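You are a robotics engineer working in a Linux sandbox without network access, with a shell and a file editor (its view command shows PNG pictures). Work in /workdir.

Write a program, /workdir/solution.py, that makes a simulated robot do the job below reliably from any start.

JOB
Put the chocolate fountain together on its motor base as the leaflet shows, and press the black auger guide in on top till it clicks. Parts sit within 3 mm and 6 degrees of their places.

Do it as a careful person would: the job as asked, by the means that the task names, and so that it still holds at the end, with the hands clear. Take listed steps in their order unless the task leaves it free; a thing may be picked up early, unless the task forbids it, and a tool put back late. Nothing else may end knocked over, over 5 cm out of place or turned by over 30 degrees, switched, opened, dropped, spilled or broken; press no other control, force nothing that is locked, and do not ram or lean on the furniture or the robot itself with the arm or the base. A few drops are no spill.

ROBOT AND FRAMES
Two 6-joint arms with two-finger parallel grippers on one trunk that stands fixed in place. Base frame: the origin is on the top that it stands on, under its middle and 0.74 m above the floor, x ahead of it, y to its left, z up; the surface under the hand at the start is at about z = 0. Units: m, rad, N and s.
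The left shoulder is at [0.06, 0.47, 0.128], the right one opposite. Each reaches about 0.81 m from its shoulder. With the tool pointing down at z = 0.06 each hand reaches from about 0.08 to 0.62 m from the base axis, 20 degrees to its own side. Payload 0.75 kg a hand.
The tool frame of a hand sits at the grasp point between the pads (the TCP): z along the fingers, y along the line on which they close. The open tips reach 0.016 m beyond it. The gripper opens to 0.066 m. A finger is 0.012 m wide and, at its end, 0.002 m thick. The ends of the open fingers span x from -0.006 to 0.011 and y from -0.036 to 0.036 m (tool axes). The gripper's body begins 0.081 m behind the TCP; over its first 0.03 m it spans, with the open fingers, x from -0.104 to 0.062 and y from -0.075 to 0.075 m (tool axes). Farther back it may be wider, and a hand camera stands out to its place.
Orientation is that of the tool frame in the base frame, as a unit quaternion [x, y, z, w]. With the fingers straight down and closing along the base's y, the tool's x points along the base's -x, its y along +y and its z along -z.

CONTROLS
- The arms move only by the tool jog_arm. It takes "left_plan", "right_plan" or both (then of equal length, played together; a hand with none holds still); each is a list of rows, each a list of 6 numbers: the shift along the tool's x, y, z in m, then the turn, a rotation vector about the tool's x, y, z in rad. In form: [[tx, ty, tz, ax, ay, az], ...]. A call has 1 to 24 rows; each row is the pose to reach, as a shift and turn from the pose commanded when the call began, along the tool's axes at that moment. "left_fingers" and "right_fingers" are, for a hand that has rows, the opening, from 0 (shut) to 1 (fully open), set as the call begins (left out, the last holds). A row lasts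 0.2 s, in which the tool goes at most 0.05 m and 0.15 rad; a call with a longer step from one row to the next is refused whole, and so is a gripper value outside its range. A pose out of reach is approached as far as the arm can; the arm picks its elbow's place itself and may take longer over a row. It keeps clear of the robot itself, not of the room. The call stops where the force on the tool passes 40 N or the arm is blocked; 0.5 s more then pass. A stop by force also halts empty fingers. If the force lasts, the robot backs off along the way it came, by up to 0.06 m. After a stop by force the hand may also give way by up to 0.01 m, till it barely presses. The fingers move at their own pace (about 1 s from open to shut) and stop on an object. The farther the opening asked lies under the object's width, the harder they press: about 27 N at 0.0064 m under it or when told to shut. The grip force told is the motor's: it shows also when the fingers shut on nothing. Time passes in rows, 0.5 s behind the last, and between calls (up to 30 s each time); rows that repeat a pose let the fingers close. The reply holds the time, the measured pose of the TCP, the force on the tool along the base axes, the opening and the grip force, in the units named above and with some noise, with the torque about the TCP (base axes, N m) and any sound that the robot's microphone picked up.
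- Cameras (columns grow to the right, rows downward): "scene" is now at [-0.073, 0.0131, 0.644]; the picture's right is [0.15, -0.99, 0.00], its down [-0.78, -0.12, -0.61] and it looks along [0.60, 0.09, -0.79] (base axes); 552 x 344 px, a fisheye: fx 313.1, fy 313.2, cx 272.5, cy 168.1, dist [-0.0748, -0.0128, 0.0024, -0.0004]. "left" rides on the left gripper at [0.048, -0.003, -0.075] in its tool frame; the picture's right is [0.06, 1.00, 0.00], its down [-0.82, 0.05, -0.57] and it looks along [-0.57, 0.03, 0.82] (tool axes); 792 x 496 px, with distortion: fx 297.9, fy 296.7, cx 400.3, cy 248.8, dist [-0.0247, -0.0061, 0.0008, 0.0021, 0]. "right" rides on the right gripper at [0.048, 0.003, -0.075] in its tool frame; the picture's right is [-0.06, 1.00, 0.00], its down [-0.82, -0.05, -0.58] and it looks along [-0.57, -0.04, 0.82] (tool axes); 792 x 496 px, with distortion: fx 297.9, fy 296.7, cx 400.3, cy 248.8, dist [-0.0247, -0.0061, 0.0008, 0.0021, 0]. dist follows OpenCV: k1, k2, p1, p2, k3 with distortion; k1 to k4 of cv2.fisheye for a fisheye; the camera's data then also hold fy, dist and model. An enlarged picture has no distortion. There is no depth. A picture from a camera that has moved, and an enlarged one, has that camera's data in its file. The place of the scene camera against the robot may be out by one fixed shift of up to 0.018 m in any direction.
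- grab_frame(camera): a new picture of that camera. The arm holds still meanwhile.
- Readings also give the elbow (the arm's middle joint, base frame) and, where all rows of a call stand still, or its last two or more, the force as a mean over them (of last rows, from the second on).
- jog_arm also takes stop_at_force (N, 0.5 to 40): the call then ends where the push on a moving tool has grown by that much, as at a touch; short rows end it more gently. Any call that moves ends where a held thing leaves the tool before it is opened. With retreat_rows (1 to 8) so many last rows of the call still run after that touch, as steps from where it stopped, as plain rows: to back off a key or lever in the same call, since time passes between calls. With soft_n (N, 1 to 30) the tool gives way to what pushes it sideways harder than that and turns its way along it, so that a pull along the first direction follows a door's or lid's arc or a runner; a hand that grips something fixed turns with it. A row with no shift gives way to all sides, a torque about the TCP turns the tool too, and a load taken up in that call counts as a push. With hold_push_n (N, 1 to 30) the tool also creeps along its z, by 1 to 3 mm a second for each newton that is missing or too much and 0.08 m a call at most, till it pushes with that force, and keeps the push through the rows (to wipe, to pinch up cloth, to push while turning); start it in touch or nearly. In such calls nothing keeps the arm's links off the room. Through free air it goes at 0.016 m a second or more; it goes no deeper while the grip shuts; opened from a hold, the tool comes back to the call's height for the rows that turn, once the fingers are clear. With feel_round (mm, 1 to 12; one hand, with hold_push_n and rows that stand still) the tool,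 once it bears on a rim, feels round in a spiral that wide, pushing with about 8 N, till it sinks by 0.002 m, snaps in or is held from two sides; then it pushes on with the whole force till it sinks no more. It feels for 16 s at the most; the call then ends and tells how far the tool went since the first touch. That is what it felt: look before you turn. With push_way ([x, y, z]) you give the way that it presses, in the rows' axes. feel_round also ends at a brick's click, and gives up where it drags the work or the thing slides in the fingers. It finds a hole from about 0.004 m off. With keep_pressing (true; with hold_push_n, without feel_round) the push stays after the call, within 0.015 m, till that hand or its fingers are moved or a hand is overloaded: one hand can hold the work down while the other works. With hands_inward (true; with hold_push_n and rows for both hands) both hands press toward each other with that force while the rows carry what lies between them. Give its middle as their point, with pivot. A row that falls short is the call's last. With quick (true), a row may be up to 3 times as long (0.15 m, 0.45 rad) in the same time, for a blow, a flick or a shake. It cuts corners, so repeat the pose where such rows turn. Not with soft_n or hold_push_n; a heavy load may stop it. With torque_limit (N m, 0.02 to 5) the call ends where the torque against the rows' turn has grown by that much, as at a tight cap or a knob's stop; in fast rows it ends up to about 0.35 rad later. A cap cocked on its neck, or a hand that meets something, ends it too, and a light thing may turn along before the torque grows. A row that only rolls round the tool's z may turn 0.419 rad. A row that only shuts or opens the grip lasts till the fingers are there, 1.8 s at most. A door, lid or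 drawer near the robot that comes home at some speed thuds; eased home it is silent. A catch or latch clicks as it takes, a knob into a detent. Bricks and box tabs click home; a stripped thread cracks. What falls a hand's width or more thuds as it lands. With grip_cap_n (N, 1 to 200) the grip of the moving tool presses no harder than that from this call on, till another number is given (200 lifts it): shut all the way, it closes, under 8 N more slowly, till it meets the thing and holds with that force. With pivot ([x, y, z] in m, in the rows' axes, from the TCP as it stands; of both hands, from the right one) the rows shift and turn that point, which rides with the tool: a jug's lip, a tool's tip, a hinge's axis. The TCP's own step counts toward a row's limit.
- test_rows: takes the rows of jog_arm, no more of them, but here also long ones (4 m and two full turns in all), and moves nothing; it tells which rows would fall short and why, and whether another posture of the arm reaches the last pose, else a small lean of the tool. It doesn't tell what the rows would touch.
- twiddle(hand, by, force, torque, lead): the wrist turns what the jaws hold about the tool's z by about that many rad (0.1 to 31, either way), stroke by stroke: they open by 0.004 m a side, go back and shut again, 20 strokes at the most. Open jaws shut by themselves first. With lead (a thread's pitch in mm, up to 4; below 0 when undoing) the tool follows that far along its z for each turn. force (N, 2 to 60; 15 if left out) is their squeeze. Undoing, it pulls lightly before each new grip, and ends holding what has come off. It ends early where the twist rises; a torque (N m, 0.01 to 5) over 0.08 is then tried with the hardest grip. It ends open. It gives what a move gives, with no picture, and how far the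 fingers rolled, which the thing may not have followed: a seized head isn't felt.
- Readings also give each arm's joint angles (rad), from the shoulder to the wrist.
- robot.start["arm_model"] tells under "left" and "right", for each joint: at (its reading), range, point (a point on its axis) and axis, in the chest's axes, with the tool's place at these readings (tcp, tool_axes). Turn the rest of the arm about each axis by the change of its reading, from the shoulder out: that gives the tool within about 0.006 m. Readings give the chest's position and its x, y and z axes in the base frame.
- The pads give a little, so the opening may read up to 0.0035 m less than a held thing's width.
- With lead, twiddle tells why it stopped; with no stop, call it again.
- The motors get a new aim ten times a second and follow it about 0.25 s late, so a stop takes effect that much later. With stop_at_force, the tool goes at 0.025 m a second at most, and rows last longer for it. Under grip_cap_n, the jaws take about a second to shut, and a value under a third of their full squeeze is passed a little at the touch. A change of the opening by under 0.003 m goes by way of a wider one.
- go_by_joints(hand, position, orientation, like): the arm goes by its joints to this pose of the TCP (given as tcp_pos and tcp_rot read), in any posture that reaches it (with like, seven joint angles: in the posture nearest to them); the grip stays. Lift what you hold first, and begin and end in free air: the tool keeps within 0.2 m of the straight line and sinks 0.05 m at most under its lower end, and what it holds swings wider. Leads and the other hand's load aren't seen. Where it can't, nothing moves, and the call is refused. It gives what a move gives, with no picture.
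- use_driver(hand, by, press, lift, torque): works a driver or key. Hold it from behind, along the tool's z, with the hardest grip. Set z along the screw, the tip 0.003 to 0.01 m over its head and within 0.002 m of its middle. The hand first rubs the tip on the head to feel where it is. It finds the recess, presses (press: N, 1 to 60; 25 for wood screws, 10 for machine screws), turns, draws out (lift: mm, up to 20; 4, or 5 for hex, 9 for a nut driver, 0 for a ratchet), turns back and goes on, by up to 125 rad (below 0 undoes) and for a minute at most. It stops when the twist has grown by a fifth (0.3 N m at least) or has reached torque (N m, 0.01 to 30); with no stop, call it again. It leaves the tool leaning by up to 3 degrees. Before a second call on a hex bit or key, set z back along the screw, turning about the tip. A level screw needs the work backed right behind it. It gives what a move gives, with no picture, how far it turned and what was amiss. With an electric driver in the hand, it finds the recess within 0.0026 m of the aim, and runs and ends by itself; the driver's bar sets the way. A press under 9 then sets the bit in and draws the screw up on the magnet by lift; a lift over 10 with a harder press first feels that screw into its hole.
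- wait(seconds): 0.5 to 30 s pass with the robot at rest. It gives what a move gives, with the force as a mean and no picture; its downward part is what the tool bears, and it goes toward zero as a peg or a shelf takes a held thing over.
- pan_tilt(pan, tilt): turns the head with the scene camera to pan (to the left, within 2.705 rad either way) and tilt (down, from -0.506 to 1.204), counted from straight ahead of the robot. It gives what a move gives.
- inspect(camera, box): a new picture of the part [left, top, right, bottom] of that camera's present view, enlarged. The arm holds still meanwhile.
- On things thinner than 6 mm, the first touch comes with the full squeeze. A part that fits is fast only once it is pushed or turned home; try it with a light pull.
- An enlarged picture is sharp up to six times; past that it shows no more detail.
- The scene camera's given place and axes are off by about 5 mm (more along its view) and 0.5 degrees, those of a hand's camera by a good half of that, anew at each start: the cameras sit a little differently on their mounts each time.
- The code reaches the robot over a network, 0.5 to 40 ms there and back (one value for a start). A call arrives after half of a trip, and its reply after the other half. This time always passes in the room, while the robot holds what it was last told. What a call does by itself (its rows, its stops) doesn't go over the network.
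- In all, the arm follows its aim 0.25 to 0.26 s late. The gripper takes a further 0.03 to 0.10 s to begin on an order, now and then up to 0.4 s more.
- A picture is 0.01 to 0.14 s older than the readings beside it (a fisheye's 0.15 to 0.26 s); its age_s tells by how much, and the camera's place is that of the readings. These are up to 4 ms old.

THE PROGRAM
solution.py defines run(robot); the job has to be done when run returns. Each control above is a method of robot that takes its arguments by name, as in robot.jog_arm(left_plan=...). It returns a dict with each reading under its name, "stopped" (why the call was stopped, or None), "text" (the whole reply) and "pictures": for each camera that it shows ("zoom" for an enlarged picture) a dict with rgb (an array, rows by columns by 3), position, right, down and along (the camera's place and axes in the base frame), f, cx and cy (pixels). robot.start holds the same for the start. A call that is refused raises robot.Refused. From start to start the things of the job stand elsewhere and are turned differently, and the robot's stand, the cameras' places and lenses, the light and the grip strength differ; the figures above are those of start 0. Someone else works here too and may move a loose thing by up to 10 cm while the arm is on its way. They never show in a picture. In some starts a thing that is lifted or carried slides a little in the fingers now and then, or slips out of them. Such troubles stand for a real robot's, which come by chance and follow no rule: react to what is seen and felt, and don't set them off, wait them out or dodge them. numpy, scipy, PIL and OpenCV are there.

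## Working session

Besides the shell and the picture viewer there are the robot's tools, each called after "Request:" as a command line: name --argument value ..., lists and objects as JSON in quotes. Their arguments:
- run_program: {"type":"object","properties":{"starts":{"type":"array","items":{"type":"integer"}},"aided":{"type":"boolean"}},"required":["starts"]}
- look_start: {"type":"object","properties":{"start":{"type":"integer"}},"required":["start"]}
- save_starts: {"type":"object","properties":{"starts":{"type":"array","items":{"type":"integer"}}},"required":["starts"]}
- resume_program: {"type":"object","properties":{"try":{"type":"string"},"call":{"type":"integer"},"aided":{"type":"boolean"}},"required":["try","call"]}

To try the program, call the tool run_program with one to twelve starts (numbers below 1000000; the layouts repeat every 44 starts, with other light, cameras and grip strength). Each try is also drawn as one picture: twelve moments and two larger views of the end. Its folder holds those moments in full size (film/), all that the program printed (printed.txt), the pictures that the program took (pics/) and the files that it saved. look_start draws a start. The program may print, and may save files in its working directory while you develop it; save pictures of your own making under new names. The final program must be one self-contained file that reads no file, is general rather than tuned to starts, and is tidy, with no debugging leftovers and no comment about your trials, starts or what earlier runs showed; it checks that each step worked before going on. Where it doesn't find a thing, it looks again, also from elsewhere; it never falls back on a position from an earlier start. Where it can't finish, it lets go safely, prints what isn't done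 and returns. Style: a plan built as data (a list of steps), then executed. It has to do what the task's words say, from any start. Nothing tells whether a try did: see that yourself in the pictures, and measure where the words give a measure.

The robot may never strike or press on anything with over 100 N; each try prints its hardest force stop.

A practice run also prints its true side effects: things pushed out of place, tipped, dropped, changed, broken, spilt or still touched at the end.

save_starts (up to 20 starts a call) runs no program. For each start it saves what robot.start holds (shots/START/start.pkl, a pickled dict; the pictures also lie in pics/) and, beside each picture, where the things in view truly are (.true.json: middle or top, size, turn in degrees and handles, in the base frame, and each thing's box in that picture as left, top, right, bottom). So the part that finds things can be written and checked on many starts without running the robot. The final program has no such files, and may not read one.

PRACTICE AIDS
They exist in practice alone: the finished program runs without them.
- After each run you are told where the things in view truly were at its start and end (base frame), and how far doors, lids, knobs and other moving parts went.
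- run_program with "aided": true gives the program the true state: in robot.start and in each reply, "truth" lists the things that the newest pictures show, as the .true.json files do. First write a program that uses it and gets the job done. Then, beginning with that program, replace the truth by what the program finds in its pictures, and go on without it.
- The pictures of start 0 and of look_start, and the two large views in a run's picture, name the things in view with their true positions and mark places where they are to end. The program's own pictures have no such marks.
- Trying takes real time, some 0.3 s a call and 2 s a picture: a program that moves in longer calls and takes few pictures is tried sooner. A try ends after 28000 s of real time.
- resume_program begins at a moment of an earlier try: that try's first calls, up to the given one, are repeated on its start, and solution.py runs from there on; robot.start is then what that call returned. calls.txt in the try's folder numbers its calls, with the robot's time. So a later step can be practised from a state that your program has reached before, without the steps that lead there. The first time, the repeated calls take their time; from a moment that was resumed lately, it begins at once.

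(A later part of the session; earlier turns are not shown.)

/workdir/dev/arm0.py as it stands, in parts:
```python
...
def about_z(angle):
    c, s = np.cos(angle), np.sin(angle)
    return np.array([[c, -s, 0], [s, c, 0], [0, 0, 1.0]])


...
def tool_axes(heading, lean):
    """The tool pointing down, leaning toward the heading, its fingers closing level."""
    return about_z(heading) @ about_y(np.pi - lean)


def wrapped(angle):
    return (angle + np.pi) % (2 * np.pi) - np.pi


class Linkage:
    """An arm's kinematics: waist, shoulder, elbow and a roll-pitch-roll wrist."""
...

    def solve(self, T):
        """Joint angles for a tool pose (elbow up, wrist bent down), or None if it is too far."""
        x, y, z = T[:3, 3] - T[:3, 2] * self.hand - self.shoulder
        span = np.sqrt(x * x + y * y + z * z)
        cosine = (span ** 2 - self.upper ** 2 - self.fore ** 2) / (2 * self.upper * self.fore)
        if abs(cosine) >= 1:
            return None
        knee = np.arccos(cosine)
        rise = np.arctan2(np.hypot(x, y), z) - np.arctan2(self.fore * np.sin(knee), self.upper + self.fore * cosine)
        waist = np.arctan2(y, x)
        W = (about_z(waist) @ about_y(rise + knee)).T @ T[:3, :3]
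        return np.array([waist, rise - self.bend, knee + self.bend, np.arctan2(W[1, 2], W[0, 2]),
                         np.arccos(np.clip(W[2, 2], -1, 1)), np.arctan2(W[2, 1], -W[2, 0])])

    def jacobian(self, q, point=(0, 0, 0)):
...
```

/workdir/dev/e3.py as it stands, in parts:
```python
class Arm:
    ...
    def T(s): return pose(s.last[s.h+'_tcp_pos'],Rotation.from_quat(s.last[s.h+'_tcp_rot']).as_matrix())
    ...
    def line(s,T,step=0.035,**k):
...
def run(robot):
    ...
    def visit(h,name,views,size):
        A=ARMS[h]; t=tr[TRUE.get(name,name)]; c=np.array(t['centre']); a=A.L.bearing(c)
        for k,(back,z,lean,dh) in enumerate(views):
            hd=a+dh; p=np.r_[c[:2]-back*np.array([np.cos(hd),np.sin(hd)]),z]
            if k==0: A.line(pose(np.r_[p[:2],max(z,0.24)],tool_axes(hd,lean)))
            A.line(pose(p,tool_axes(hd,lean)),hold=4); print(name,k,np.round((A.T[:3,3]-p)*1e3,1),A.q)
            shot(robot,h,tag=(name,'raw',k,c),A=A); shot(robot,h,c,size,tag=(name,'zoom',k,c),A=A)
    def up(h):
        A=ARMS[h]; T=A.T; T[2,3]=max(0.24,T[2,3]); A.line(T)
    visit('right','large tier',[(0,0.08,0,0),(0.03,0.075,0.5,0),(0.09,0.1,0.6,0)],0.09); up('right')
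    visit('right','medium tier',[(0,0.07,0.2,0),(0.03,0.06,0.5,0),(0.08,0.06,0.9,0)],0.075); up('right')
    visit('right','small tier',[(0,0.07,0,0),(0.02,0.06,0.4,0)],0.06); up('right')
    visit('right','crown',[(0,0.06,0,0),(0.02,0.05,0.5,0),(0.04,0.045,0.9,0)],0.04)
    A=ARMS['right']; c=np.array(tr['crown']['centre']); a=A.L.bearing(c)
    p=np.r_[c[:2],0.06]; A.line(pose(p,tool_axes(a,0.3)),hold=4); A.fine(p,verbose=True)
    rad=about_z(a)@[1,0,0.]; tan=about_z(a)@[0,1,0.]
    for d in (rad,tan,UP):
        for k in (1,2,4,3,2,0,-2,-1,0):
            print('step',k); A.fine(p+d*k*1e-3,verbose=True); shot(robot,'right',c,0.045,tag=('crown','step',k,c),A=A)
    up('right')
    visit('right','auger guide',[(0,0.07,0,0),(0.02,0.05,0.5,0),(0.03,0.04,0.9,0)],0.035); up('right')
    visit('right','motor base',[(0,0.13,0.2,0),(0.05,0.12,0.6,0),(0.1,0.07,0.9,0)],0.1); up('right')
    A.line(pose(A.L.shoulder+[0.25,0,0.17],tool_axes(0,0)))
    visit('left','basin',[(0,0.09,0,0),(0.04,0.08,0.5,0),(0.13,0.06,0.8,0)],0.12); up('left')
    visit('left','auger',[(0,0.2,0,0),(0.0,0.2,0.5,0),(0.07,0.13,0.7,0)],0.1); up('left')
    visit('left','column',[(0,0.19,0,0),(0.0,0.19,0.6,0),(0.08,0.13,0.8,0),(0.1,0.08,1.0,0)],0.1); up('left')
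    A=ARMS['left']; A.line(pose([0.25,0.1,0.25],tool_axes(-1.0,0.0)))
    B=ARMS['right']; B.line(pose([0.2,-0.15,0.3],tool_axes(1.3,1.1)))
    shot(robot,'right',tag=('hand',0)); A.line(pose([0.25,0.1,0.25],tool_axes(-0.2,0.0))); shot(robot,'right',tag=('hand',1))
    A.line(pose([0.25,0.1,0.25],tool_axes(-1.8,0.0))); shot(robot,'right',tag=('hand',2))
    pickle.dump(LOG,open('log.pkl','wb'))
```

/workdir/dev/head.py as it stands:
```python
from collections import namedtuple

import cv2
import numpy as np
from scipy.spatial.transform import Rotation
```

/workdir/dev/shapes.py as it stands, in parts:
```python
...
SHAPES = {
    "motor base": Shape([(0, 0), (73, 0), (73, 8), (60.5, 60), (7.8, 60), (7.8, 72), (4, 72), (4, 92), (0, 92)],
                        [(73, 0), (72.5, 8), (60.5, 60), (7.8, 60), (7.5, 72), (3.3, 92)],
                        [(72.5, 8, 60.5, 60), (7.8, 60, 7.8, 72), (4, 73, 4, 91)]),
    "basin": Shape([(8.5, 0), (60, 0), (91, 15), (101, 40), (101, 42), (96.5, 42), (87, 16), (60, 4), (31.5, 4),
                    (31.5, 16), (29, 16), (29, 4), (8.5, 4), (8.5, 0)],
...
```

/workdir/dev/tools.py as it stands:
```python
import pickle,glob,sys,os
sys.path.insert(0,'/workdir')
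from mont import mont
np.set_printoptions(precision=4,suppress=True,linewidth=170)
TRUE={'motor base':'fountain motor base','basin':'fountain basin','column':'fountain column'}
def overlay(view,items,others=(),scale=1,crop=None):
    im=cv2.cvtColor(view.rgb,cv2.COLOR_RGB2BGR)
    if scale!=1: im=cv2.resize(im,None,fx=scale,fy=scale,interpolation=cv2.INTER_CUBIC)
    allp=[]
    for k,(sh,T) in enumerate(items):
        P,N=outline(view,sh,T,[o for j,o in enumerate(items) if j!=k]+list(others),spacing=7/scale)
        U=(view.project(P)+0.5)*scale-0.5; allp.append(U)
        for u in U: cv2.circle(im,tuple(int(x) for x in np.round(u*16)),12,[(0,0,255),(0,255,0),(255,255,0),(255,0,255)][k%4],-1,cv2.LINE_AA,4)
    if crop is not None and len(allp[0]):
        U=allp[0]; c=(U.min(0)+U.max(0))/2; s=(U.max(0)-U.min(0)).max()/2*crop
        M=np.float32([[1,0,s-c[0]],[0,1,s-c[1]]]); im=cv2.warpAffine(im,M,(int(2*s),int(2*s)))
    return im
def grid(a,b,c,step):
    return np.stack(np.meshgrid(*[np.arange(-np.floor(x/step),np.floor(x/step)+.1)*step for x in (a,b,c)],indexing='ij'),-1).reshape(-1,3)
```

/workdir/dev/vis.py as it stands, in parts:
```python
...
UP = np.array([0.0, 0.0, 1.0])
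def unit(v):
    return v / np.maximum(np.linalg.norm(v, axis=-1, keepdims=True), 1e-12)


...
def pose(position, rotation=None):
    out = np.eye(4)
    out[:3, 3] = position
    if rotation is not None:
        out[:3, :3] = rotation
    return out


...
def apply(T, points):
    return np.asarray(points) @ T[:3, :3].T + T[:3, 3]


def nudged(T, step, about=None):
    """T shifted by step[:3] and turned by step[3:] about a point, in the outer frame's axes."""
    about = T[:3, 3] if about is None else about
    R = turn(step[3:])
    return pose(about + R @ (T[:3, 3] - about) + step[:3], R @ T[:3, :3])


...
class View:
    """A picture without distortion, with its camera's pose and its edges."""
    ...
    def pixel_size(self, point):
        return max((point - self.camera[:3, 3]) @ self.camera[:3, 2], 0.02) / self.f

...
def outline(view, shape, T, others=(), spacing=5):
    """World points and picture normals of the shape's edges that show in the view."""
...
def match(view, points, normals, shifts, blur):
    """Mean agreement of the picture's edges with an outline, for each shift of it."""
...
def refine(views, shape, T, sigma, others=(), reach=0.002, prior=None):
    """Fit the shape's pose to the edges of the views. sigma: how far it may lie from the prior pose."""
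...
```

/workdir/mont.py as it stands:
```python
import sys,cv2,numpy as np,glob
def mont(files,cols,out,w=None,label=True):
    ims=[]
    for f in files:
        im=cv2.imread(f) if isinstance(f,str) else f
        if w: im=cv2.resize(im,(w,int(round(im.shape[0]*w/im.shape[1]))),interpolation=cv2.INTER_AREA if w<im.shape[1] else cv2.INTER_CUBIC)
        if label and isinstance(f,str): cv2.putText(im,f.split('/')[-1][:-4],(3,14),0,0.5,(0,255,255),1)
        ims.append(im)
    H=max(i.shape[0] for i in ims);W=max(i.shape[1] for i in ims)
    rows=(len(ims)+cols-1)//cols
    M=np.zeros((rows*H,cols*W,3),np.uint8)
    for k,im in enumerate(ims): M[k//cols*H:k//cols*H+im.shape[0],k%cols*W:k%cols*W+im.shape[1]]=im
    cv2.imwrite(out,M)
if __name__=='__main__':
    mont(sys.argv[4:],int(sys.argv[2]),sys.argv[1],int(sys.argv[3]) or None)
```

Request:
run_program --starts '[16]' --aided true

```text
start 16: the program crashed; ended at 44 s after 35 calls; force stops 0; side effects: none; picture: runs/007_start16/film.png
truly, at the start (base frame, m): fountain motor base middle [0.351, 0.021, 0.046], turned -94.0 degrees; fountain basin middle [0.397, 0.246, 0.021], turned -87.0 degrees; auger middle [0.234, 0.311, 0.083], turned -97.0 degrees; fountain column middle [0.231, 0.181, 0.074], turned 12.0 degrees; large tier middle [0.419, -0.287, 0.017], turned 81.0 degrees; medium tier middle [0.434, -0.125, 0.017], turned -88.0 degrees; small tier middle [0.123, -0.274, 0.017], turned -60.0 degrees; crown middle [0.197, 0.036, 0.011], turned -112.0 degrees; auger guide middle [0.129, 0.129, 0.017], turned -117.0 degrees; leaflet middle [0.619, 0.01, 0.133], turned -90.0 degrees; auger stand middle [0.234, 0.311, 0.015], turned -97.0 degrees; purple tea tin middle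 [0.345, -0.44, 0.03], turned -65.0 degrees
truly, at the end (base frame, m): fountain motor base middle [0.351, 0.021, 0.046], turned -94.0 degrees; fountain basin middle [0.397, 0.246, 0.021], turned -87.0 degrees; auger middle [0.234, 0.311, 0.083], turned -97.0 degrees; fountain column middle [0.231, 0.181, 0.074], turned 12.0 degrees; large tier middle [0.419, -0.287, 0.017], turned 81.0 degrees; medium tier middle [0.434, -0.125, 0.017], turned -88.0 degrees; small tier middle [0.123, -0.274, 0.017], turned -60.0 degrees; crown middle [0.197, 0.036, 0.011], turned -112.0 degrees; auger guide middle [0.129, 0.129, 0.017], turned -117.0 degrees; auger stand middle [0.234, 0.311, 0.015], turned -97.0 degrees; purple tea tin middle [0.345, -0.44, 0.03], turned -65.0 degrees; tea scoop middle [0.245, -0.53, 0.009], turned -90.0 degrees; red tea tin middle [0.345, -0.525, 0.03], turned -74.0 degrees; green tea tin middle [0.435, -0.44, 0.03], turned -92.0 degrees
large tier 0 [ 3.2  3.1 -2.4] [0.4717 0.262  1.7392 0.0053 1.1434 0.0033]
large tier 1 [-2.5 -1.5  1.3] [ 0.4677 -0.0825  2.2992  0.0115  0.4237 -0.0164]
large tier 2 [-1.2  0.9  0.9] [ 0.4776 -0.367   2.517  -0.0096  0.3879  0.0182]
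medium tier 0 [-0.5  0.2  0.6] [ 0.7456  0.4646  1.4575  0.0001  1.0217 -0.001 ]
medium tier 1 [-1.2 -0.6 -3.1] [ 0.7438  0.2627  1.9091  0.0091  0.4759 -0.0058]
medium tier 2 [3.4 2.  3.3] [ 0.7382  0.0983  2.3744  3.1011  0.2434 -3.1121]
small tier 0 [ 0.3 -0.5 -1.3] [ 1.2608 -0.3522  2.4928 -0.0047  0.999   0.0035]
small tier 1 [0.7 1.8 0.7] [ 1.2532 -0.7087  2.8034  0.0079  0.6453 -0.004 ]
Traceback (most recent call last):
  File "solution.py", line 424, in run
    visit('right','crown',[(0,0.06,0,0),(0.02,0.05,0.5,0),(0.04,0.045,0.9,0)],0.04)
    ~~~~~^^^^^^^^^^^^^^^^^^^^^^^^^^^^^^^^^^^^^^^^^^^^^^^^^^^^^^^^^^^^^^^^^^^^^^^^^^
  File "solution.py", line 416, in visit
    if k==0: A.line(pose(np.r_[p[:2],max(z,0.24)],tool_axes(hd,lean)))
             ~~~~~~^^^^^^^^^^^^^^^^^^^^^^^^^^^^^^^^^^^^^^^^^^^^^^^^^^^
  File "solution.py", line 388, in line
    s.play(path,**k)
    ~~~~~~^^^^^^^^^^
  File "solution.py", line 371, in play
    lean=np.where(abs(q-prev)>1e-4,np.sign(q-prev),lean); prev=np.where(abs(q-prev)>1e-4,q,prev)
                      ~^~~~~
TypeError: unsupported operand type(s) for -: 'NoneType' and 'float'
```

```bash
cd /workdir && python3 - <<'E'
import re
s=open('dev/arm0.py').read()
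s=s.replace('''    def solve(self, T):
        """Joint angles for a tool pose (elbow up, wrist bent down), or None if it is too far."""''','''    def solve(self, T, roll=0.0):
        """Joint angles for a tool pose (elbow up, forearm rolled least from roll), or None if too far."""''')
s=s.replace('''        return np.array([waist, rise - self.bend, knee + self.bend, np.arctan2(W[1, 2], W[0, 2]),
                         np.arccos(np.clip(W[2, 2], -1, 1)), np.arctan2(W[2, 1], -W[2, 0])])
''','''        if np.hypot(W[0, 2], W[1, 2]) > 0.03:
            roll += wrapped(2 * (np.arctan2(W[1, 2], W[0, 2]) - roll)) / 2
        W = about_z(-roll) @ W
        return np.array([waist, rise - self.bend, knee + self.bend, roll,
                         np.arctan2(W[0, 2], W[2, 2]), np.arctan2(W[1, 0], W[1, 1])])
''')
open('dev/arm0.py','w').write(s)
s=open('dev/e3.py').read()
s=s.replace("if k==0: A.line(pose(np.r_[p[:2],max(z,0.24)],tool_axes(hd,lean)))","if k==0: A.line(pose(np.r_[p[:2],max(z,0.22)],tool_axes(hd,max(lean,0.35))))")
s=s.replace("T[2,3]=max(0.24,T[2,3])","T[2,3]=max(0.22,T[2,3])").replace("[(0,0.19,0,0),(0.0,0.19,0.6,0)","[(0,0.19,0.3,0),(0.0,0.19,0.6,0)").replace("(0.08,0.06,0.9,0)","(0.06,0.06,0.75,0)").replace("(0.1,0.07,0.9,0)","(0.1,0.08,0.8,0)").replace("(0.04,0.045,0.9,0)","(0.04,0.045,0.8,0)").replace("(0.03,0.04,0.9,0)","(0.03,0.05,0.7,0)")
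s=s.replace("visit('right','large tier',[(0,0.08,0,0),(0.03,0.075,0.5,0),(0.09,0.1,0.6,0)]","visit('right','large tier',[(0,0.08,0,0),(0.02,0.08,0.3,0),(0.06,0.1,0.5,0)]")
open('dev/e3.py','w').write(s)
E
cat dev/head.py dev/vis.py dev/shapes.py dev/arm0.py dev/tools.py dev/e3.py > solution.py
```

```text
(no output)
```

Request:
run_program --starts '[3]' --aided true

```text
start 3: the program ran to its end; ended at 239 s after 243 calls; force stops 0; side effects: none; picture: runs/008_start3/film.png
truly, at the start (base frame, m): fountain motor base middle [0.223, 0.036, 0.046], turned 176.0 degrees; fountain basin middle [0.383, 0.26, 0.021], turned -87.0 degrees; auger middle [0.164, 0.197, 0.083], turned -112.0 degrees; fountain column middle [0.381, 0.01, 0.074], turned -124.0 degrees; large tier middle [0.497, -0.316, 0.017], turned -11.0 degrees; medium tier middle [0.413, -0.122, 0.017], turned -94.0 degrees; small tier middle [0.272, -0.251, 0.017], turned 114.0 degrees; crown middle [0.041, -0.138, 0.011], turned 175.0 degrees; auger guide middle [0.269, -0.122, 0.017], turned -78.0 degrees; purple tea tin middle [0.345, -0.44, 0.03], turned -65.0 degrees; green tea tin middle [0.435, -0.44, 0.03], turned -92.0 degrees; auger stand middle [0.164, 0.197, 0.015], turned -112.0 degrees; red tea tin middle [0.345, -0.525, 0.03], turned -74.0 degrees; yellow tea tin middle [0.435, -0.525, 0.03], turned -101.0 degrees; leaflet middle [0.619, 0.01, 0.133], turned -90.0 degrees; tea scoop middle [0.245, -0.53, 0.009], turned -90.0 degrees
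truly, at the end (base frame, m): fountain motor base middle [0.223, 0.036, 0.046], turned 176.0 degrees; fountain basin middle [0.383, 0.26, 0.021], turned -87.0 degrees; auger middle [0.164, 0.197, 0.083], turned -112.0 degrees; fountain column middle [0.381, 0.01, 0.074], turned -124.0 degrees; large tier middle [0.497, -0.316, 0.017], turned -11.0 degrees; medium tier middle [0.413, -0.122, 0.017], turned -94.0 degrees; small tier middle [0.272, -0.251, 0.017], turned 114.0 degrees; crown middle [0.041, -0.138, 0.011], turned 175.0 degrees; auger guide middle [0.269, -0.122, 0.017], turned -78.0 degrees; auger stand middle [0.164, 0.197, 0.015], turned -112.0 degrees; leaflet middle [0.619, 0.01, 0.133], turned -90.0 degrees; purple tea tin middle [0.345, -0.44, 0.03], turned -65.0 degrees
 0.7]
   want [-0.9  2.6 -5.3] got [  1.5   6.9 -12.4  -8.7   1.4  10.6] rev [0 0 1] err [-0.1 -2.1 -0.6]
   want [ 0.7 -3.8  6.3] got [ 3.1 -9.   9.8  5.1 -5.3  0.8] rev [1 1 1] err [ 1.4  0.  -1. ]
step 0
   want [-4.2  0.   0. ] got [-10.4  -1.    0.3   3.    0.7  -4. ] rev [1 0 0] err [-1.7  0.  -0.2]
   want [ 5.1  1.  -0.4] got [ 7.3  7.8 -4.1 -1.3  1.9 -0.4] rev [1 1 1] err [ 0.6 -0.5  1.3]
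   want [-1.7 -6.2  2.6] got [-0.9 -6.4  2.9 -1.4 -0.7 -2.8] rev [1 1 1] err [0.1 0.  0. ]
auger guide 0 [-0.6  1.1  3.7] [ 1.0353  0.2667  1.7455 -0.0066  1.1351 -0.0046]
auger guide 1 [ 1.2 -0.4  0.9] [1.026  0.0237 2.28   0.0039 0.3325 0.0038]
auger guide 2 [ 0.4 -0.6 -0.7] [ 1.0284 -0.0275  2.4543  0.      0.0207 -0.0209]
motor base 0 [1.9 1.4 2. ] [1.2558 0.4925 1.201  0.0017 1.2389 0.0002]
motor base 1 [-0.8 -1.   0.8] [ 1.2573  0.1331  1.8895  0.0123  0.5255 -0.0134]
motor base 2 [-1.   0.8  1.4] [1.2612 0.0344 2.2926 0.     0.0094 0.0025]
basin 0 [ 0.4 -0.1 -0.5] [-0.5731  0.1822  1.8104 -0.006   1.1536  0.0052]
basin 1 [-0.4  0.2 -0.2] [-0.5791 -0.173   2.3846  0.0112  0.4207 -0.012 ]
basin 2 [0.9 0.9 2.3] [-0.5734 -0.5107  2.8923 -0.0552 -0.0421  0.0623]
STOP stopped in row 4 (left hand): the arm was blocked (upper arm on something outside); the commanded pose is now the measured one
STOP stopped in row 3 (left hand): the arm was blocked (upper arm on something outside); the commanded pose is now the measured one
STOP stopped in row 4 (left hand): the arm was blocked (upper arm on something outside); the commanded pose is now the measured one
auger 0 [112.1 129.2 -84.8] [-0.5923 -0.6124  2.6181  0.0134  0.5453 -0.0137]
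STOP stopped in row 3 (left hand): the arm was blocked (upper arm on something outside); the commanded pose is now the measured one
auger 1 [112.5 130.  -80.8] [-0.5936 -0.6163  2.602   0.0241  0.5744 -0.0212]
STOP stopped in row 3 (left hand): the arm was blocked (upper arm on something outside); the commanded pose is now the measured one
auger 2 [132.2  67.8 -19.3] [-0.595  -0.6156  2.6248  0.0253  0.571  -0.0143]
STOP stopped in row 4 (left hand): the arm was blocked (upper arm on something outside); the commanded pose is now the measured one
column 0 [2.7 0.3 0.9] [-0.9557  0.5318  0.9549 -0.0041  1.3505  0.008 ]
column 1 [-0.9  0.  -4.2] [-0.9642  0.3239  1.3864  0.0058  0.8396 -0.0086]
column 2 [2.8 1.4 2.6] [-0.9556  0.0645  2.0406  0.007   0.2282 -0.0004]
column 3 [-1.1 -1.4  1.4] [-0.9631  0.1317  2.3019  0.0151 -0.2911 -0.0211]
```

```bash
cd /workdir && head -75 runs/008_start3/printed.txt | cut -c1-120 | sed -n '9,60p'; ls runs/008_start3/film
```

```text
crown 0 [-0.6  5.7  5.4] [1.6246 0.0673 2.0585 0.0078 0.9972 0.0016]
crown 1 [-0.7 -3.2  0.1] [ 1.632  -0.2019  2.5379 -0.0071  0.311   0.0003]
crown 2 [ 2.9  1.1 -2.3] [ 1.6207 -0.2411  2.7999  0.0228 -0.2099 -0.0096]
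   want [-8.7 10.3 -8.4] got [-7.5 11.2 -7.  -2.6  1.7  1.5] rev [1 0 0] err [0.  0.9 0.8]
   want [ 0.  -0.3 -2.4] got [-4.1 -3.7 -3.3  9.1 -1.6 -2. ] rev [0 1 0] err [-0.2 -0.9 -1.5]
   want [0.7 2.8 1.9] got [ 0.1  5.5  2.8  0.9 -2.6 -3.4] rev [1 1 1] err [-0.1  0.   1. ]
   want [ 0.3 -3.6  0.6] got [ 1.8 -2.  -0.5 -4.9  5.4  2.5] rev [0 1 0] err [-0.1  0.7  0.5]
step 1
   want [ 0.   3.1 -5.1] got [-0.6  4.4 -5.5  2.6 -0.3 -2.5] rev [0 1 1] err [ 0.  -0.1  0.3]
   want [ 0.  -1.4  0.5] got [ 0.  -1.1  0.4 -0.   0.7  0.1] rev [0 1 1] err [0.  0.1 0.1]
step 2
   want [ 0.   2.8 -3.5] got [ 0.5  2.5 -4.3 -0.3 -1.   0.7] rev [0 1 1] err [ 0.2 -0.5 -0.4]
   want [-0.5  0.   1.4] got [-0.7  1.4 -0.7  1.1 -0.6 -4.3] rev [1 0 1] err [ 0.1 -0.8 -0.2]
   want [ 0.  -1.6  2.5] got [ 0.5 -2.8  2.4 -5.4  0.7  5.9] rev [0 1 0] err [-0.4 -0.  -0.4]
   want [ 1.2  1.5 -0.3] got [ 2.4 -0.  -0.7 -5.8 -5.   5.1] rev [1 1 1] err [-0.2 -1.2 -0.9]
step 4
   want [ 0.8  5.5 -3.2] got [ 2.6  4.2  1.2 -3.2  4.5  4.9] rev [0 0 0] err [0.1 2.4 1.1]
   want [-0.6  2.9 -6.9] got [-3.7  2.8 -6.7  8.7  1.2  0. ] rev [1 0 0] err [-0.   0.3  0.1]
   want [ 0.   0.5 -0.9] got [-0.   0.4 -0.9  0.   0.5 -0.1] rev [0 0 0] err [-0.   0.1  0. ]
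step 3
   want [ 0.  -2.6  2.9] got [-0.8 -3.2  1.1  0.6 -0.9 -2.7] rev [0 1 1] err [-0.2 -0.9 -0.8]
   want [0.7 0.  2.4] got [-0.8 -0.5  3.2  3.5 -1.3 -6.2] rev [1 0 0] err [-0.1 -0.  -0.1]
step 2
   want [ 0.  -2.5  3.2] got [ 2.1  0.1  1.7 -0.6  1.2  1.2] rev [0 0 0] err [ 0.6 -0.1  0.5]
   want [-1.7 -2.2  0.8] got [-2.3 -4.6  6.7 -4.1 -7.8  2. ] rev [1 0 0] err [-0.7  0.5  0.5]
   want [ 2.1  0.  -1.4] got [ 3.3 -0.2 -4.4  0.5  4.6 -5.6] rev [1 0 1] err [ 0.5 -0.2 -0.6]
   want [-1.4  1.5  0.4] got [-0.1  3.3  0.1 -2.3  6.7  3. ] rev [1 1 1] err [0.1 1.3 0.9]
step 0
   want [-0.5 -5.3  2.9] got [-4.2 -5.2  1.2  6.9 -0.3 -0.6] rev [0 1 0] err [-0.4 -0.7 -0.5]
   want [1.3 0.  1.9] got [ 0.8 -3.4  3.3  2.2 -4.3 -2.3] rev [1 0 0] err [ 0.1 -0.5 -0.9]
   want [0.  1.8 1. ] got [ 2.9  3.7  3.6 -3.1 -0.1  3.7] rev [0 1 0] err [0.6 1.1 1.4]
   want [-2.  -2.  -2.5] got [-2.9 -5.8 -2.3 -1.5  3.8 -0.4] rev [1 1 1] err [-0.5  0.5 -1. ]
step -2
   want [ 1.4 -0.7  4.1] got [ 1.6 -0.9  3.  -2.5 -3.5  0.5] rev [1 0 1] err [-0.2 -1.1 -0.6]
   want [ 0.7 -1.   3.1] got [-1.8  0.1  2.1  6.5  0.5 -9.4] rev [0 0 0] err [-0.1 -0.2  0.1]
step -1
   want [ 0.3  2.  -2.5] got [ 3.4  7.8 -2.8 -1.1  0.8  2.7] rev [0 1 1] err [0.9 0.5 1.9]
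   want [-2.7 -5.6  0. ] got [-1.7 -9.1 -0.1 -3.8  0.7 -0.4] rev [1 1 0] err [-0.1 -0.1 -1.1]
   want [ 0.4  3.7 -0.4] got [-0.5  4.4  0.5 -2.1 -3.4  1. ] rev [1 1 0] err [-0.5 -0.3  0.3]
   want [ 1.7 -1.9  1.1] got [ 3.7 -0.6  0.3 -6.9  0.7 10.2] rev [0 1 1] err [-0.1 -0.1  0.2]
step 0
   want [ 0.4  1.9 -2.8] got [ 0.9  4.8 -3.7 -0.3  1.7  1.1] rev [0 1 1] err [0.1 0.2 0.8]
   want [-0.3 -2.3  0. ] got [-6.7 -8.  -0.1 10.6 -3.4 -7.2] rev [1 1 0] err [-0.8 -1.1 -2.1]
   want [2.6 4.4 2.1] got [ 4.9  6.9  3.   1.4  0.  -0.4] rev [1 1 1] err [0.9 0.6 1.1]
   want [-2.8 -2.4 -1. ] got [ 0.6 -1.7 -4.5 -7.6  1.7  6. ] rev [1 1 1] err [ 0.3 -0.9 -0.7]
step 1
   want [2.3 0.  2.5] got [ 3.5 -2.6  5.4 -0.7 -2.6 -0.3] rev [1 0 1] err [ 0.3  0.4 -0.1]
   want [-1.   1.6 -1.4] got [-0.1  2.   0.8 -4.6  0.1  3.2] rev [1 1 1] err [-0.3  0.8  0.8]
   want [ 0.7 -0.4 -2.2] got [-1.6 -1.9 -2.4  9.6  4.1 -5.7] rev [1 1 0] err [ 0.3  0.6 -0.3]
   want [-1.   2.9 -2.2] got [ 1.8  5.1 -3.  -8.5 -3.1  9.4] rev [1 1 0] err [ 0.  -0.8  0.3]
step 2
   want [ 3.1 -3.2  2.6] got [ 4.3 -0.1  0.8 -3.2  3.4  2.3] rev [1 1 1] err [0.  0.2 0.7]
00_0s.png
01_10s.png
02_21s.png
03_46s.png
04_64s.png
05_80s.png
06_97s.png
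07_115s.png
08_136s.png
09_171s.png
10_206s.png
11_239s.png
```

View /workdir/runs/008_start3/film.png

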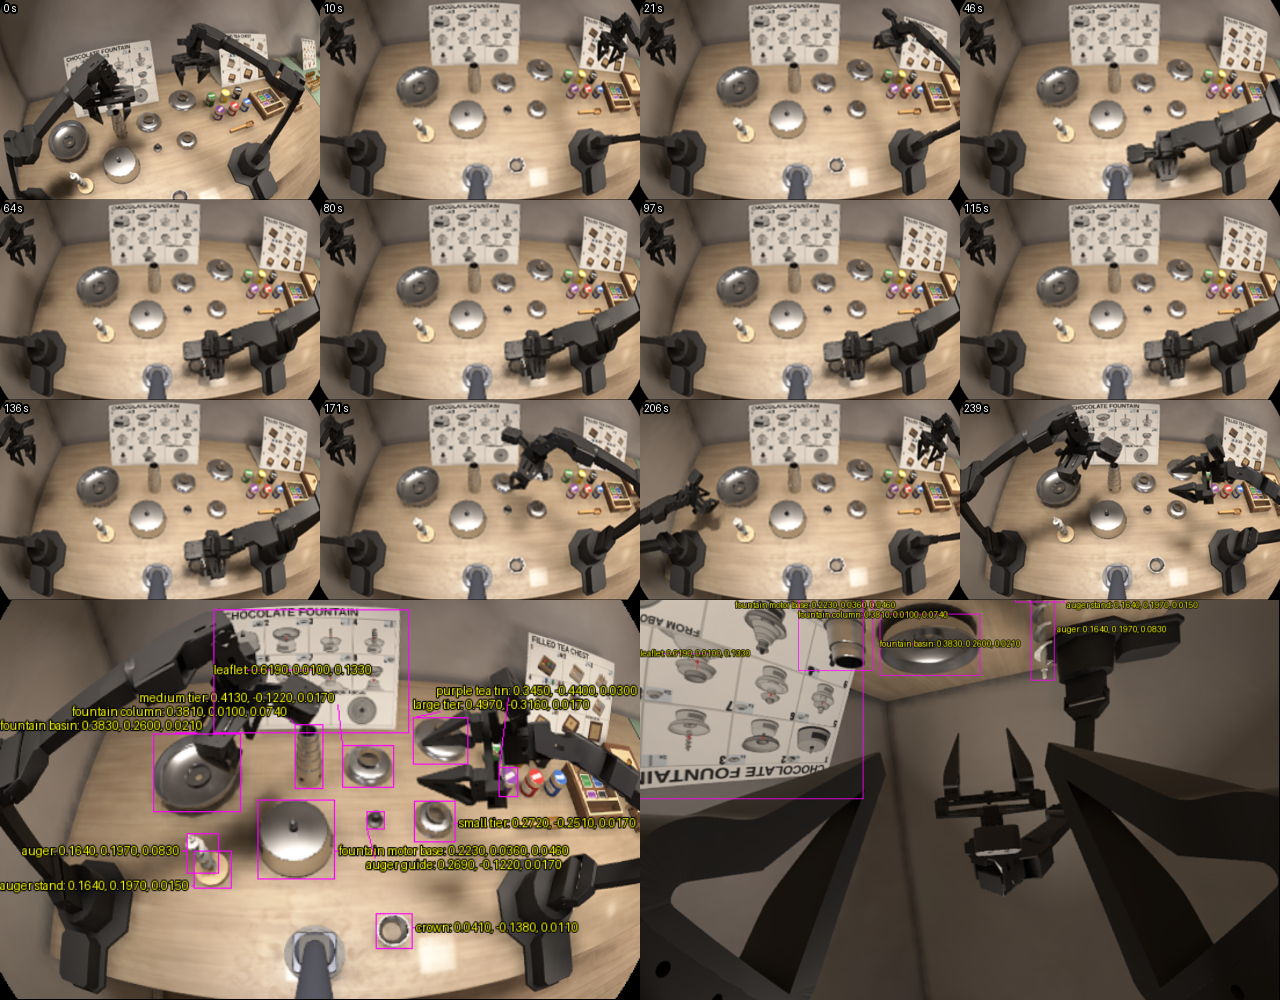

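```bash
cd /workdir
cat > /tmp/t.py <<'E'
exec(open('/workdir/dev/head.py').read()+open('/workdir/dev/vis.py').read()+open('/workdir/dev/shapes.py').read()+open('/workdir/dev/arm0.py').read()+open('/workdir/dev/tools.py').read())
LOG=pickle.load(open('/workdir/runs/008_start3/log.pkl','rb'))
st=pickle.load(open('/workdir/shots/3/start.pkl','rb'))
LK={h:Linkage(st['arm_model'][h],np.array(st['chest position'])) for h in ('left','right')}
def tool(r,h): return pose(r[h+'_tcp_pos'],Rotation.from_quat(r[h+'_tcp_rot']).as_matrix())
def search(v,sh,T,span=0.03):
    best=None
    ray=unit(apply(T,UP*sh.height/2)-v.camera[:3,3]); e1=unit(np.cross(ray,UP)); e2=np.cross(ray,e1)
    px=v.pixel_size(apply(T,UP*sh.height/2))
    for tx in (-.06,0,.06):
      for ty in (-.06,0,.06):
        T0=nudged(T,[0,0,0,tx,ty,0],apply(T,UP*sh.height/2))
        P,N=outline(v,sh,T0,spacing=16)
        G=grid(span,span,0.016,.002); G=G[:,:1]*e1+G[:,1:2]*e2+G[:,2:]*ray
        s=match(v,P,N,G,0.0012/px); T1=nudged(T0,np.r_[G[s.argmax()],0,0,0])
        F=refine([v],sh,T1,[.02,.02,.02,.1,.1,1],reach=0.003)
        F=refine([v],sh,F.pose,[.02,.02,.02,.1,.1,1],reach=0.0015)
        if best is None or F.score>best.score: best=F
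    return best
FITS={}
ims=[];last=None
for i,e in enumerate(LOG):
    tag=e['tag']
    if tag[0] not in SHAPES: continue
    sh=SHAPES[tag[0]]; v=View(e['pic']); T=pose(np.r_[tag[3][:2],0]); h=e['cam']
    if tag[1]=='raw': F=last=search(v,sh,T)
    else:
        F=refine([v],sh,last.pose,[.02,.02,.02,.1,.1,1],reach=0.003) if tag[1]=='zoom' or last is not None and step else search(v,sh,T)
        F=refine([v],sh,F.pose,[.02,.02,.02,.1,.1,1],reach=0.001); last=F
    step=tag[1]=='step'
    FITS[i]=F.pose
    if tag[1]!='raw':
        print(tag[:3],np.round((F.pose[:3,3]-T[:3,3])*1e3,2),np.round(np.degrees(F.pose[:2,2]),2),'%.2f'%F.score,np.round(v.camera[:3,3]*1e3,1) if step else (e['pic']['rgb'].shape,int(v.f)))
pickle.dump(FITS,open('/workdir/dev/fits8.pkl','wb'))
mont([cv2.cvtColor(e['pic']['rgb'],cv2.COLOR_RGB2BGR) for e in LOG if e['tag'][0]=='hand']+[cv2.cvtColor(LOG[0]['pic']['rgb'],cv2.COLOR_RGB2BGR)],2,'/workdir/v/a.png')
E
time python3 /tmp/t.py
```

```text
('large tier', 'zoom', 0) [ 0.31 -7.15  2.8 ] [-1.98  4.03] 0.69 ((498, 792, 3), 406)
('large tier', 'zoom', 1) [-2.06 -2.2   1.63] [-1.82  3.12] 0.58 ((498, 792, 3), 403)
('large tier', 'zoom', 2) [-3.39  0.83  0.61] [-1.66  2.75] 0.64 ((498, 792, 3), 483)
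('medium tier', 'zoom', 0) [ 1.84 -2.24  1.69] [-2.99  2.49] 0.72 ((498, 792, 3), 439)
('medium tier', 'zoom', 1) [-4.72  3.59  0.41] [-2.18  1.84] 0.59 ((498, 792, 3), 436)
('medium tier', 'zoom', 2) [-10.79   8.94  -0.89] [-1.12  1.33] 0.62 ((498, 792, 3), 498)
('small tier', 'zoom', 0) [ 4.99 -5.14  3.46] [-2.89  2.48] 0.77 ((498, 792, 3), 527)
('small tier', 'zoom', 1) [-1.38 -0.65  1.34] [-1.99  2.13] 0.68 ((498, 792, 3), 526)
('crown', 'zoom', 0) [8.72 2.47 4.51] [-2.79 -0.52] 0.45 ((498, 792, 3), 789)
('crown', 'zoom', 1) [-2.63  1.57  2.29] [-1.93 -0.74] 0.42 ((498, 792, 3), 781)
('crown', 'zoom', 2) [-13.64   3.36   0.69] [-0.88 -1.59] 0.41 ((498, 792, 3), 812)
('crown', 'step', 1) [3.56 1.7  3.31] [-2.7 -0.5] 0.48 [  42.6 -204.8  118.6]
('crown', 'step', 2) [3.68 1.68 3.56] [-2.32 -1.39] 0.48 [  42.7 -203.1  119.4]
('crown', 'step', 4) [3.81 1.65 3.46] [-2.79 -0.52] 0.49 [  42.2 -201.8  118.7]
('crown', 'step', 3) [3.84 1.78 3.57] [-2.72 -0.54] 0.49 [  42.6 -202.6  118.8]
('crown', 'step', 2) [3.71 1.78 3.69] [-2.38 -1.36] 0.47 [  42.6 -204.6  118.4]
('crown', 'step', 0) [3.84 1.85 3.15] [-2.27 -1.21] 0.47 [  43.3 -206.   119.6]
('crown', 'step', -2) [3.76 1.83 3.46] [-2.65 -0.55] 0.48 [  43.1 -207.3  118.7]
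('crown', 'step', -1) [3.65 1.87 3.19] [-2.33 -1.29] 0.48 [  42.7 -206.5  118.5]
('crown', 'step', 0) [3.8  2.38 3.6 ] [-2.57 -0.69] 0.48 [  42.3 -204.7  119.1]
('crown', 'step', 1) [3.56 1.85 3.38] [-2.35 -1.44] 0.48 [  41.7 -205.2  118.3]
('crown', 'step', 2) [3.49 1.88 3.5 ] [-2.64 -0.58] 0.48 [  41.9 -205.5  119.5]
('crown', 'step', 4) [3.54 1.93 3.75] [-3.06 -1.35] 0.48 [  39.3 -206.3  118.6]
('crown', 'step', 3) [3.76 1.55 3.74] [-2.66 -0.63] 0.48 [  40.  -206.1  119.3]
('crown', 'step', 2) [3.57 2.04 3.53] [-2.25 -1.4 ] 0.48 [  41.  -205.6  118.3]
('crown', 'step', 0) [3.44 1.55 3.32] [-2.23 -1.08] 0.48 [  42.4 -205.8  119.2]
('crown', 'step', -2) [3.69 1.36 3.22] [-2.38 -1.37] 0.46 [  44.3 -205.6  119.7]
('crown', 'step', -1) [3.63 1.81 3.15] [-2.32 -1.33] 0.48 [  43.4 -205.5  118.7]
('crown', 'step', 0) [3.36 1.91 3.67] [-2.58 -0.6 ] 0.47 [  41.3 -207.8  118.4]
('crown', 'step', 1) [3.61 1.38 3.42] [-2.54 -0.42] 0.48 [  43.1 -207.3  119.2]
('crown', 'step', 2) [3.61 1.7  3.63] [-2.66 -0.59] 0.49 [  42.5 -206.   120.5]
('crown', 'step', 4) [3.96 1.84 3.38] [-2.42 -1.38] 0.48 [  42.8 -206.6  122.4]
('crown', 'step', 3) [3.77 1.72 3.35] [-2.47 -1.43] 0.48 [  43.2 -205.4  120.2]
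('crown', 'step', 2) [3.7  1.76 3.36] [-2.51 -1.39] 0.48 [  42.1 -206.2  120.3]
('crown', 'step', 0) [3.61 1.77 3.64] [-2.48 -0.73] 0.47 [  42.6 -205.7  118.8]
('crown', 'step', -2) [3.44 1.57 3.33] [-2.55 -0.54] 0.47 [  43.7 -205.4  116.4]
('crown', 'step', -1) [3.34 1.73 3.49] [-2.62 -0.57] 0.49 [  41.3 -206.   118.6]
('crown', 'step', 0) [3.54 1.81 3.35] [-2.35 -1.4 ] 0.47 [  42.6 -205.6  118.9]
('auger guide', 'zoom', 0) [ 6.63 -3.81  3.51] [-3.    2.64] 0.65 ((498, 792, 3), 948)
('auger guide', 'zoom', 1) [-5.34  2.29  0.43] [-2.05  0.88] 0.44 ((498, 792, 3), 850)
('auger guide', 'zoom', 2) [-10.25   5.32  -0.34] [-0.05  2.55] 0.42 ((498, 792, 3), 887)
('motor base', 'zoom', 0) [ 9.13 -4.58  6.13] [-3.57  1.51] 0.66 ((498, 792, 3), 450)
('motor base', 'zoom', 1) [-0.23  0.62  2.29] [-2.9   0.69] 0.65 ((498, 792, 3), 431)
('motor base', 'zoom', 2) [-14.95   5.5    1.62] [-1.61  0.63] 0.57 ((498, 792, 3), 469)
('basin', 'zoom', 0) [0.49 0.75 8.31] [ 0.22 -0.07] 0.55 ((498, 792, 3), 343)
('basin', 'zoom', 1) [-1.99  3.43  7.14] [1.1  0.72] 0.49 ((498, 792, 3), 342)
('basin', 'zoom', 2) [1.94 4.44 4.9 ] [0.33 1.24] 0.43 ((498, 792, 3), 451)
('column', 'zoom', 0) [-2.4   1.85  8.92] [0.65 0.49] 0.68 ((498, 792, 3), 554)
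('column', 'zoom', 1) [-3.31 -0.31  7.99] [0.29 2.12] 0.60 ((498, 792, 3), 488)
('column', 'zoom', 2) [-0.99  3.35  5.61] [-0.07  2.82] 0.45 ((498, 792, 3), 425)
('column', 'zoom', 3) [2.38 3.26 3.36] [0.05 3.26] 0.38 ((498, 792, 3), 454)
real	0m9.737s
user	0m16.419s
sys	0m0.320s
```

View /workdir/v/a.png

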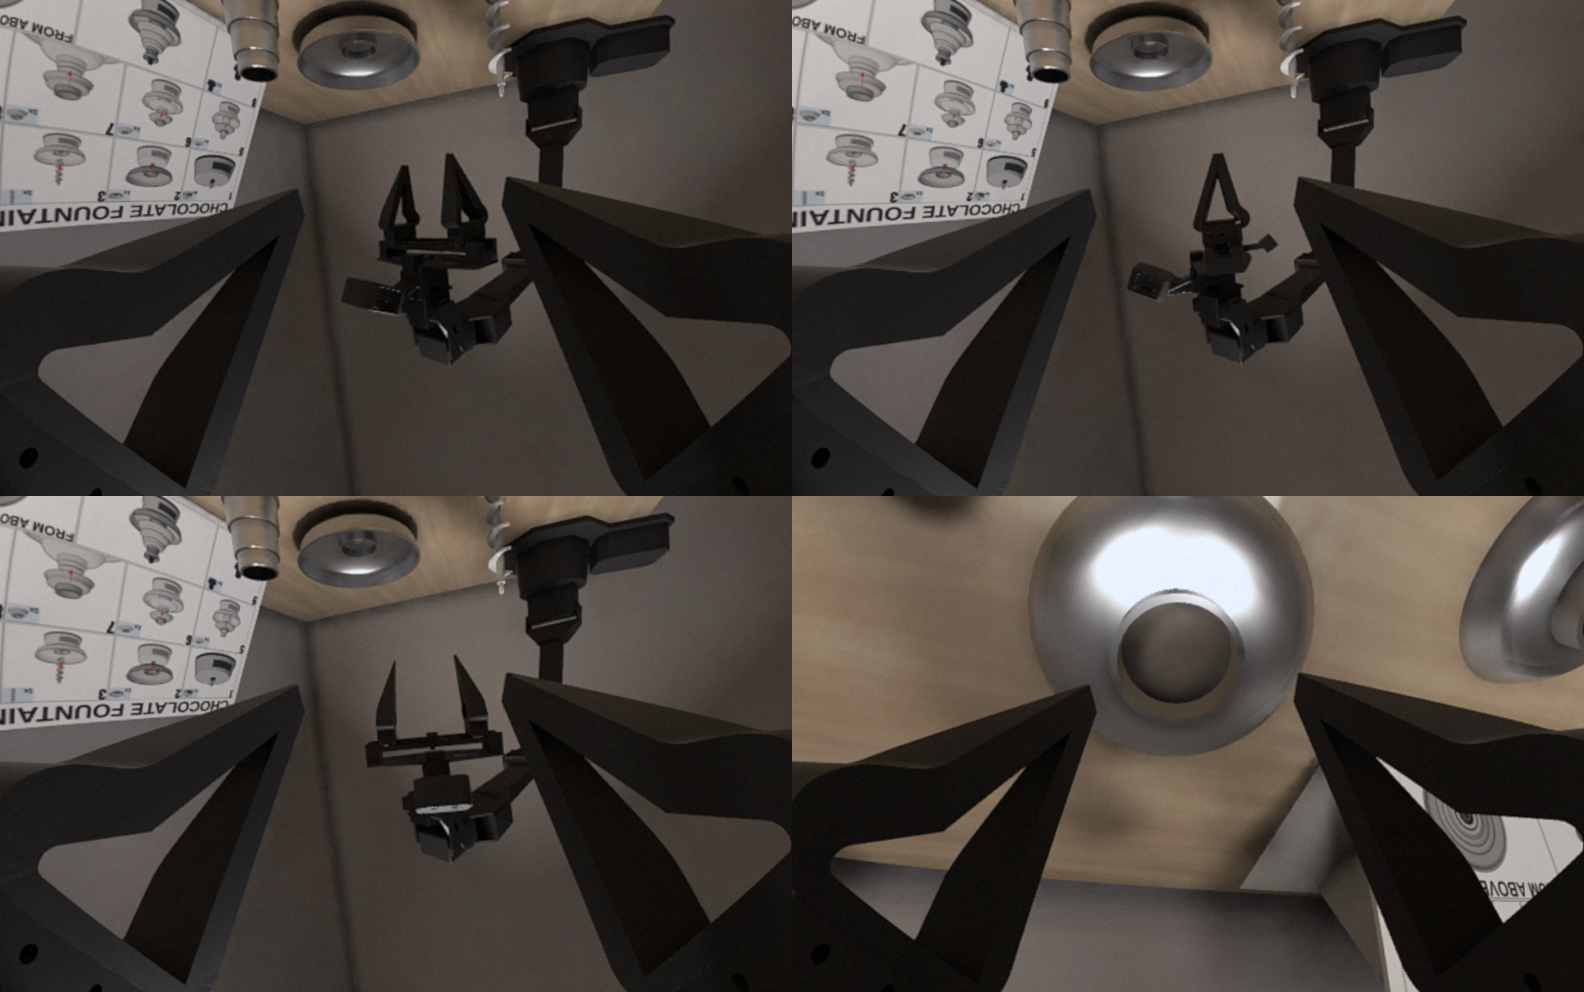

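```bash
cd /workdir && cat > /tmp/t.py <<'E'
exec(open('/workdir/dev/head.py').read()+open('/workdir/dev/vis.py').read()+open('/workdir/dev/shapes.py').read()+open('/workdir/dev/arm0.py').read()+open('/workdir/dev/tools.py').read())
LOG=pickle.load(open('/workdir/runs/008_start3/log.pkl','rb')); FITS=pickle.load(open('/workdir/dev/fits8.pkl','rb'))
ims=[]
for want in [('crown',0),('crown',2),('auger guide',1),('auger guide',2),('basin',1),('basin',2),('column',2),('motor base',2),('medium tier',2)]:
  for i,e in enumerate(LOG):
    t=e['tag']
    if t[0]==want[0] and t[1]=='zoom' and t[2]==want[1]:
        im=overlay(View(e['pic']),[(SHAPES[t[0]],FITS[i])],scale=2,crop=1.15); ims.append(cv2.resize(im,(600,600),interpolation=cv2.INTER_AREA))
mont(ims,3,'/workdir/v/a.png')
E
python3 /tmp/t.py
```

```text
(no output)
```

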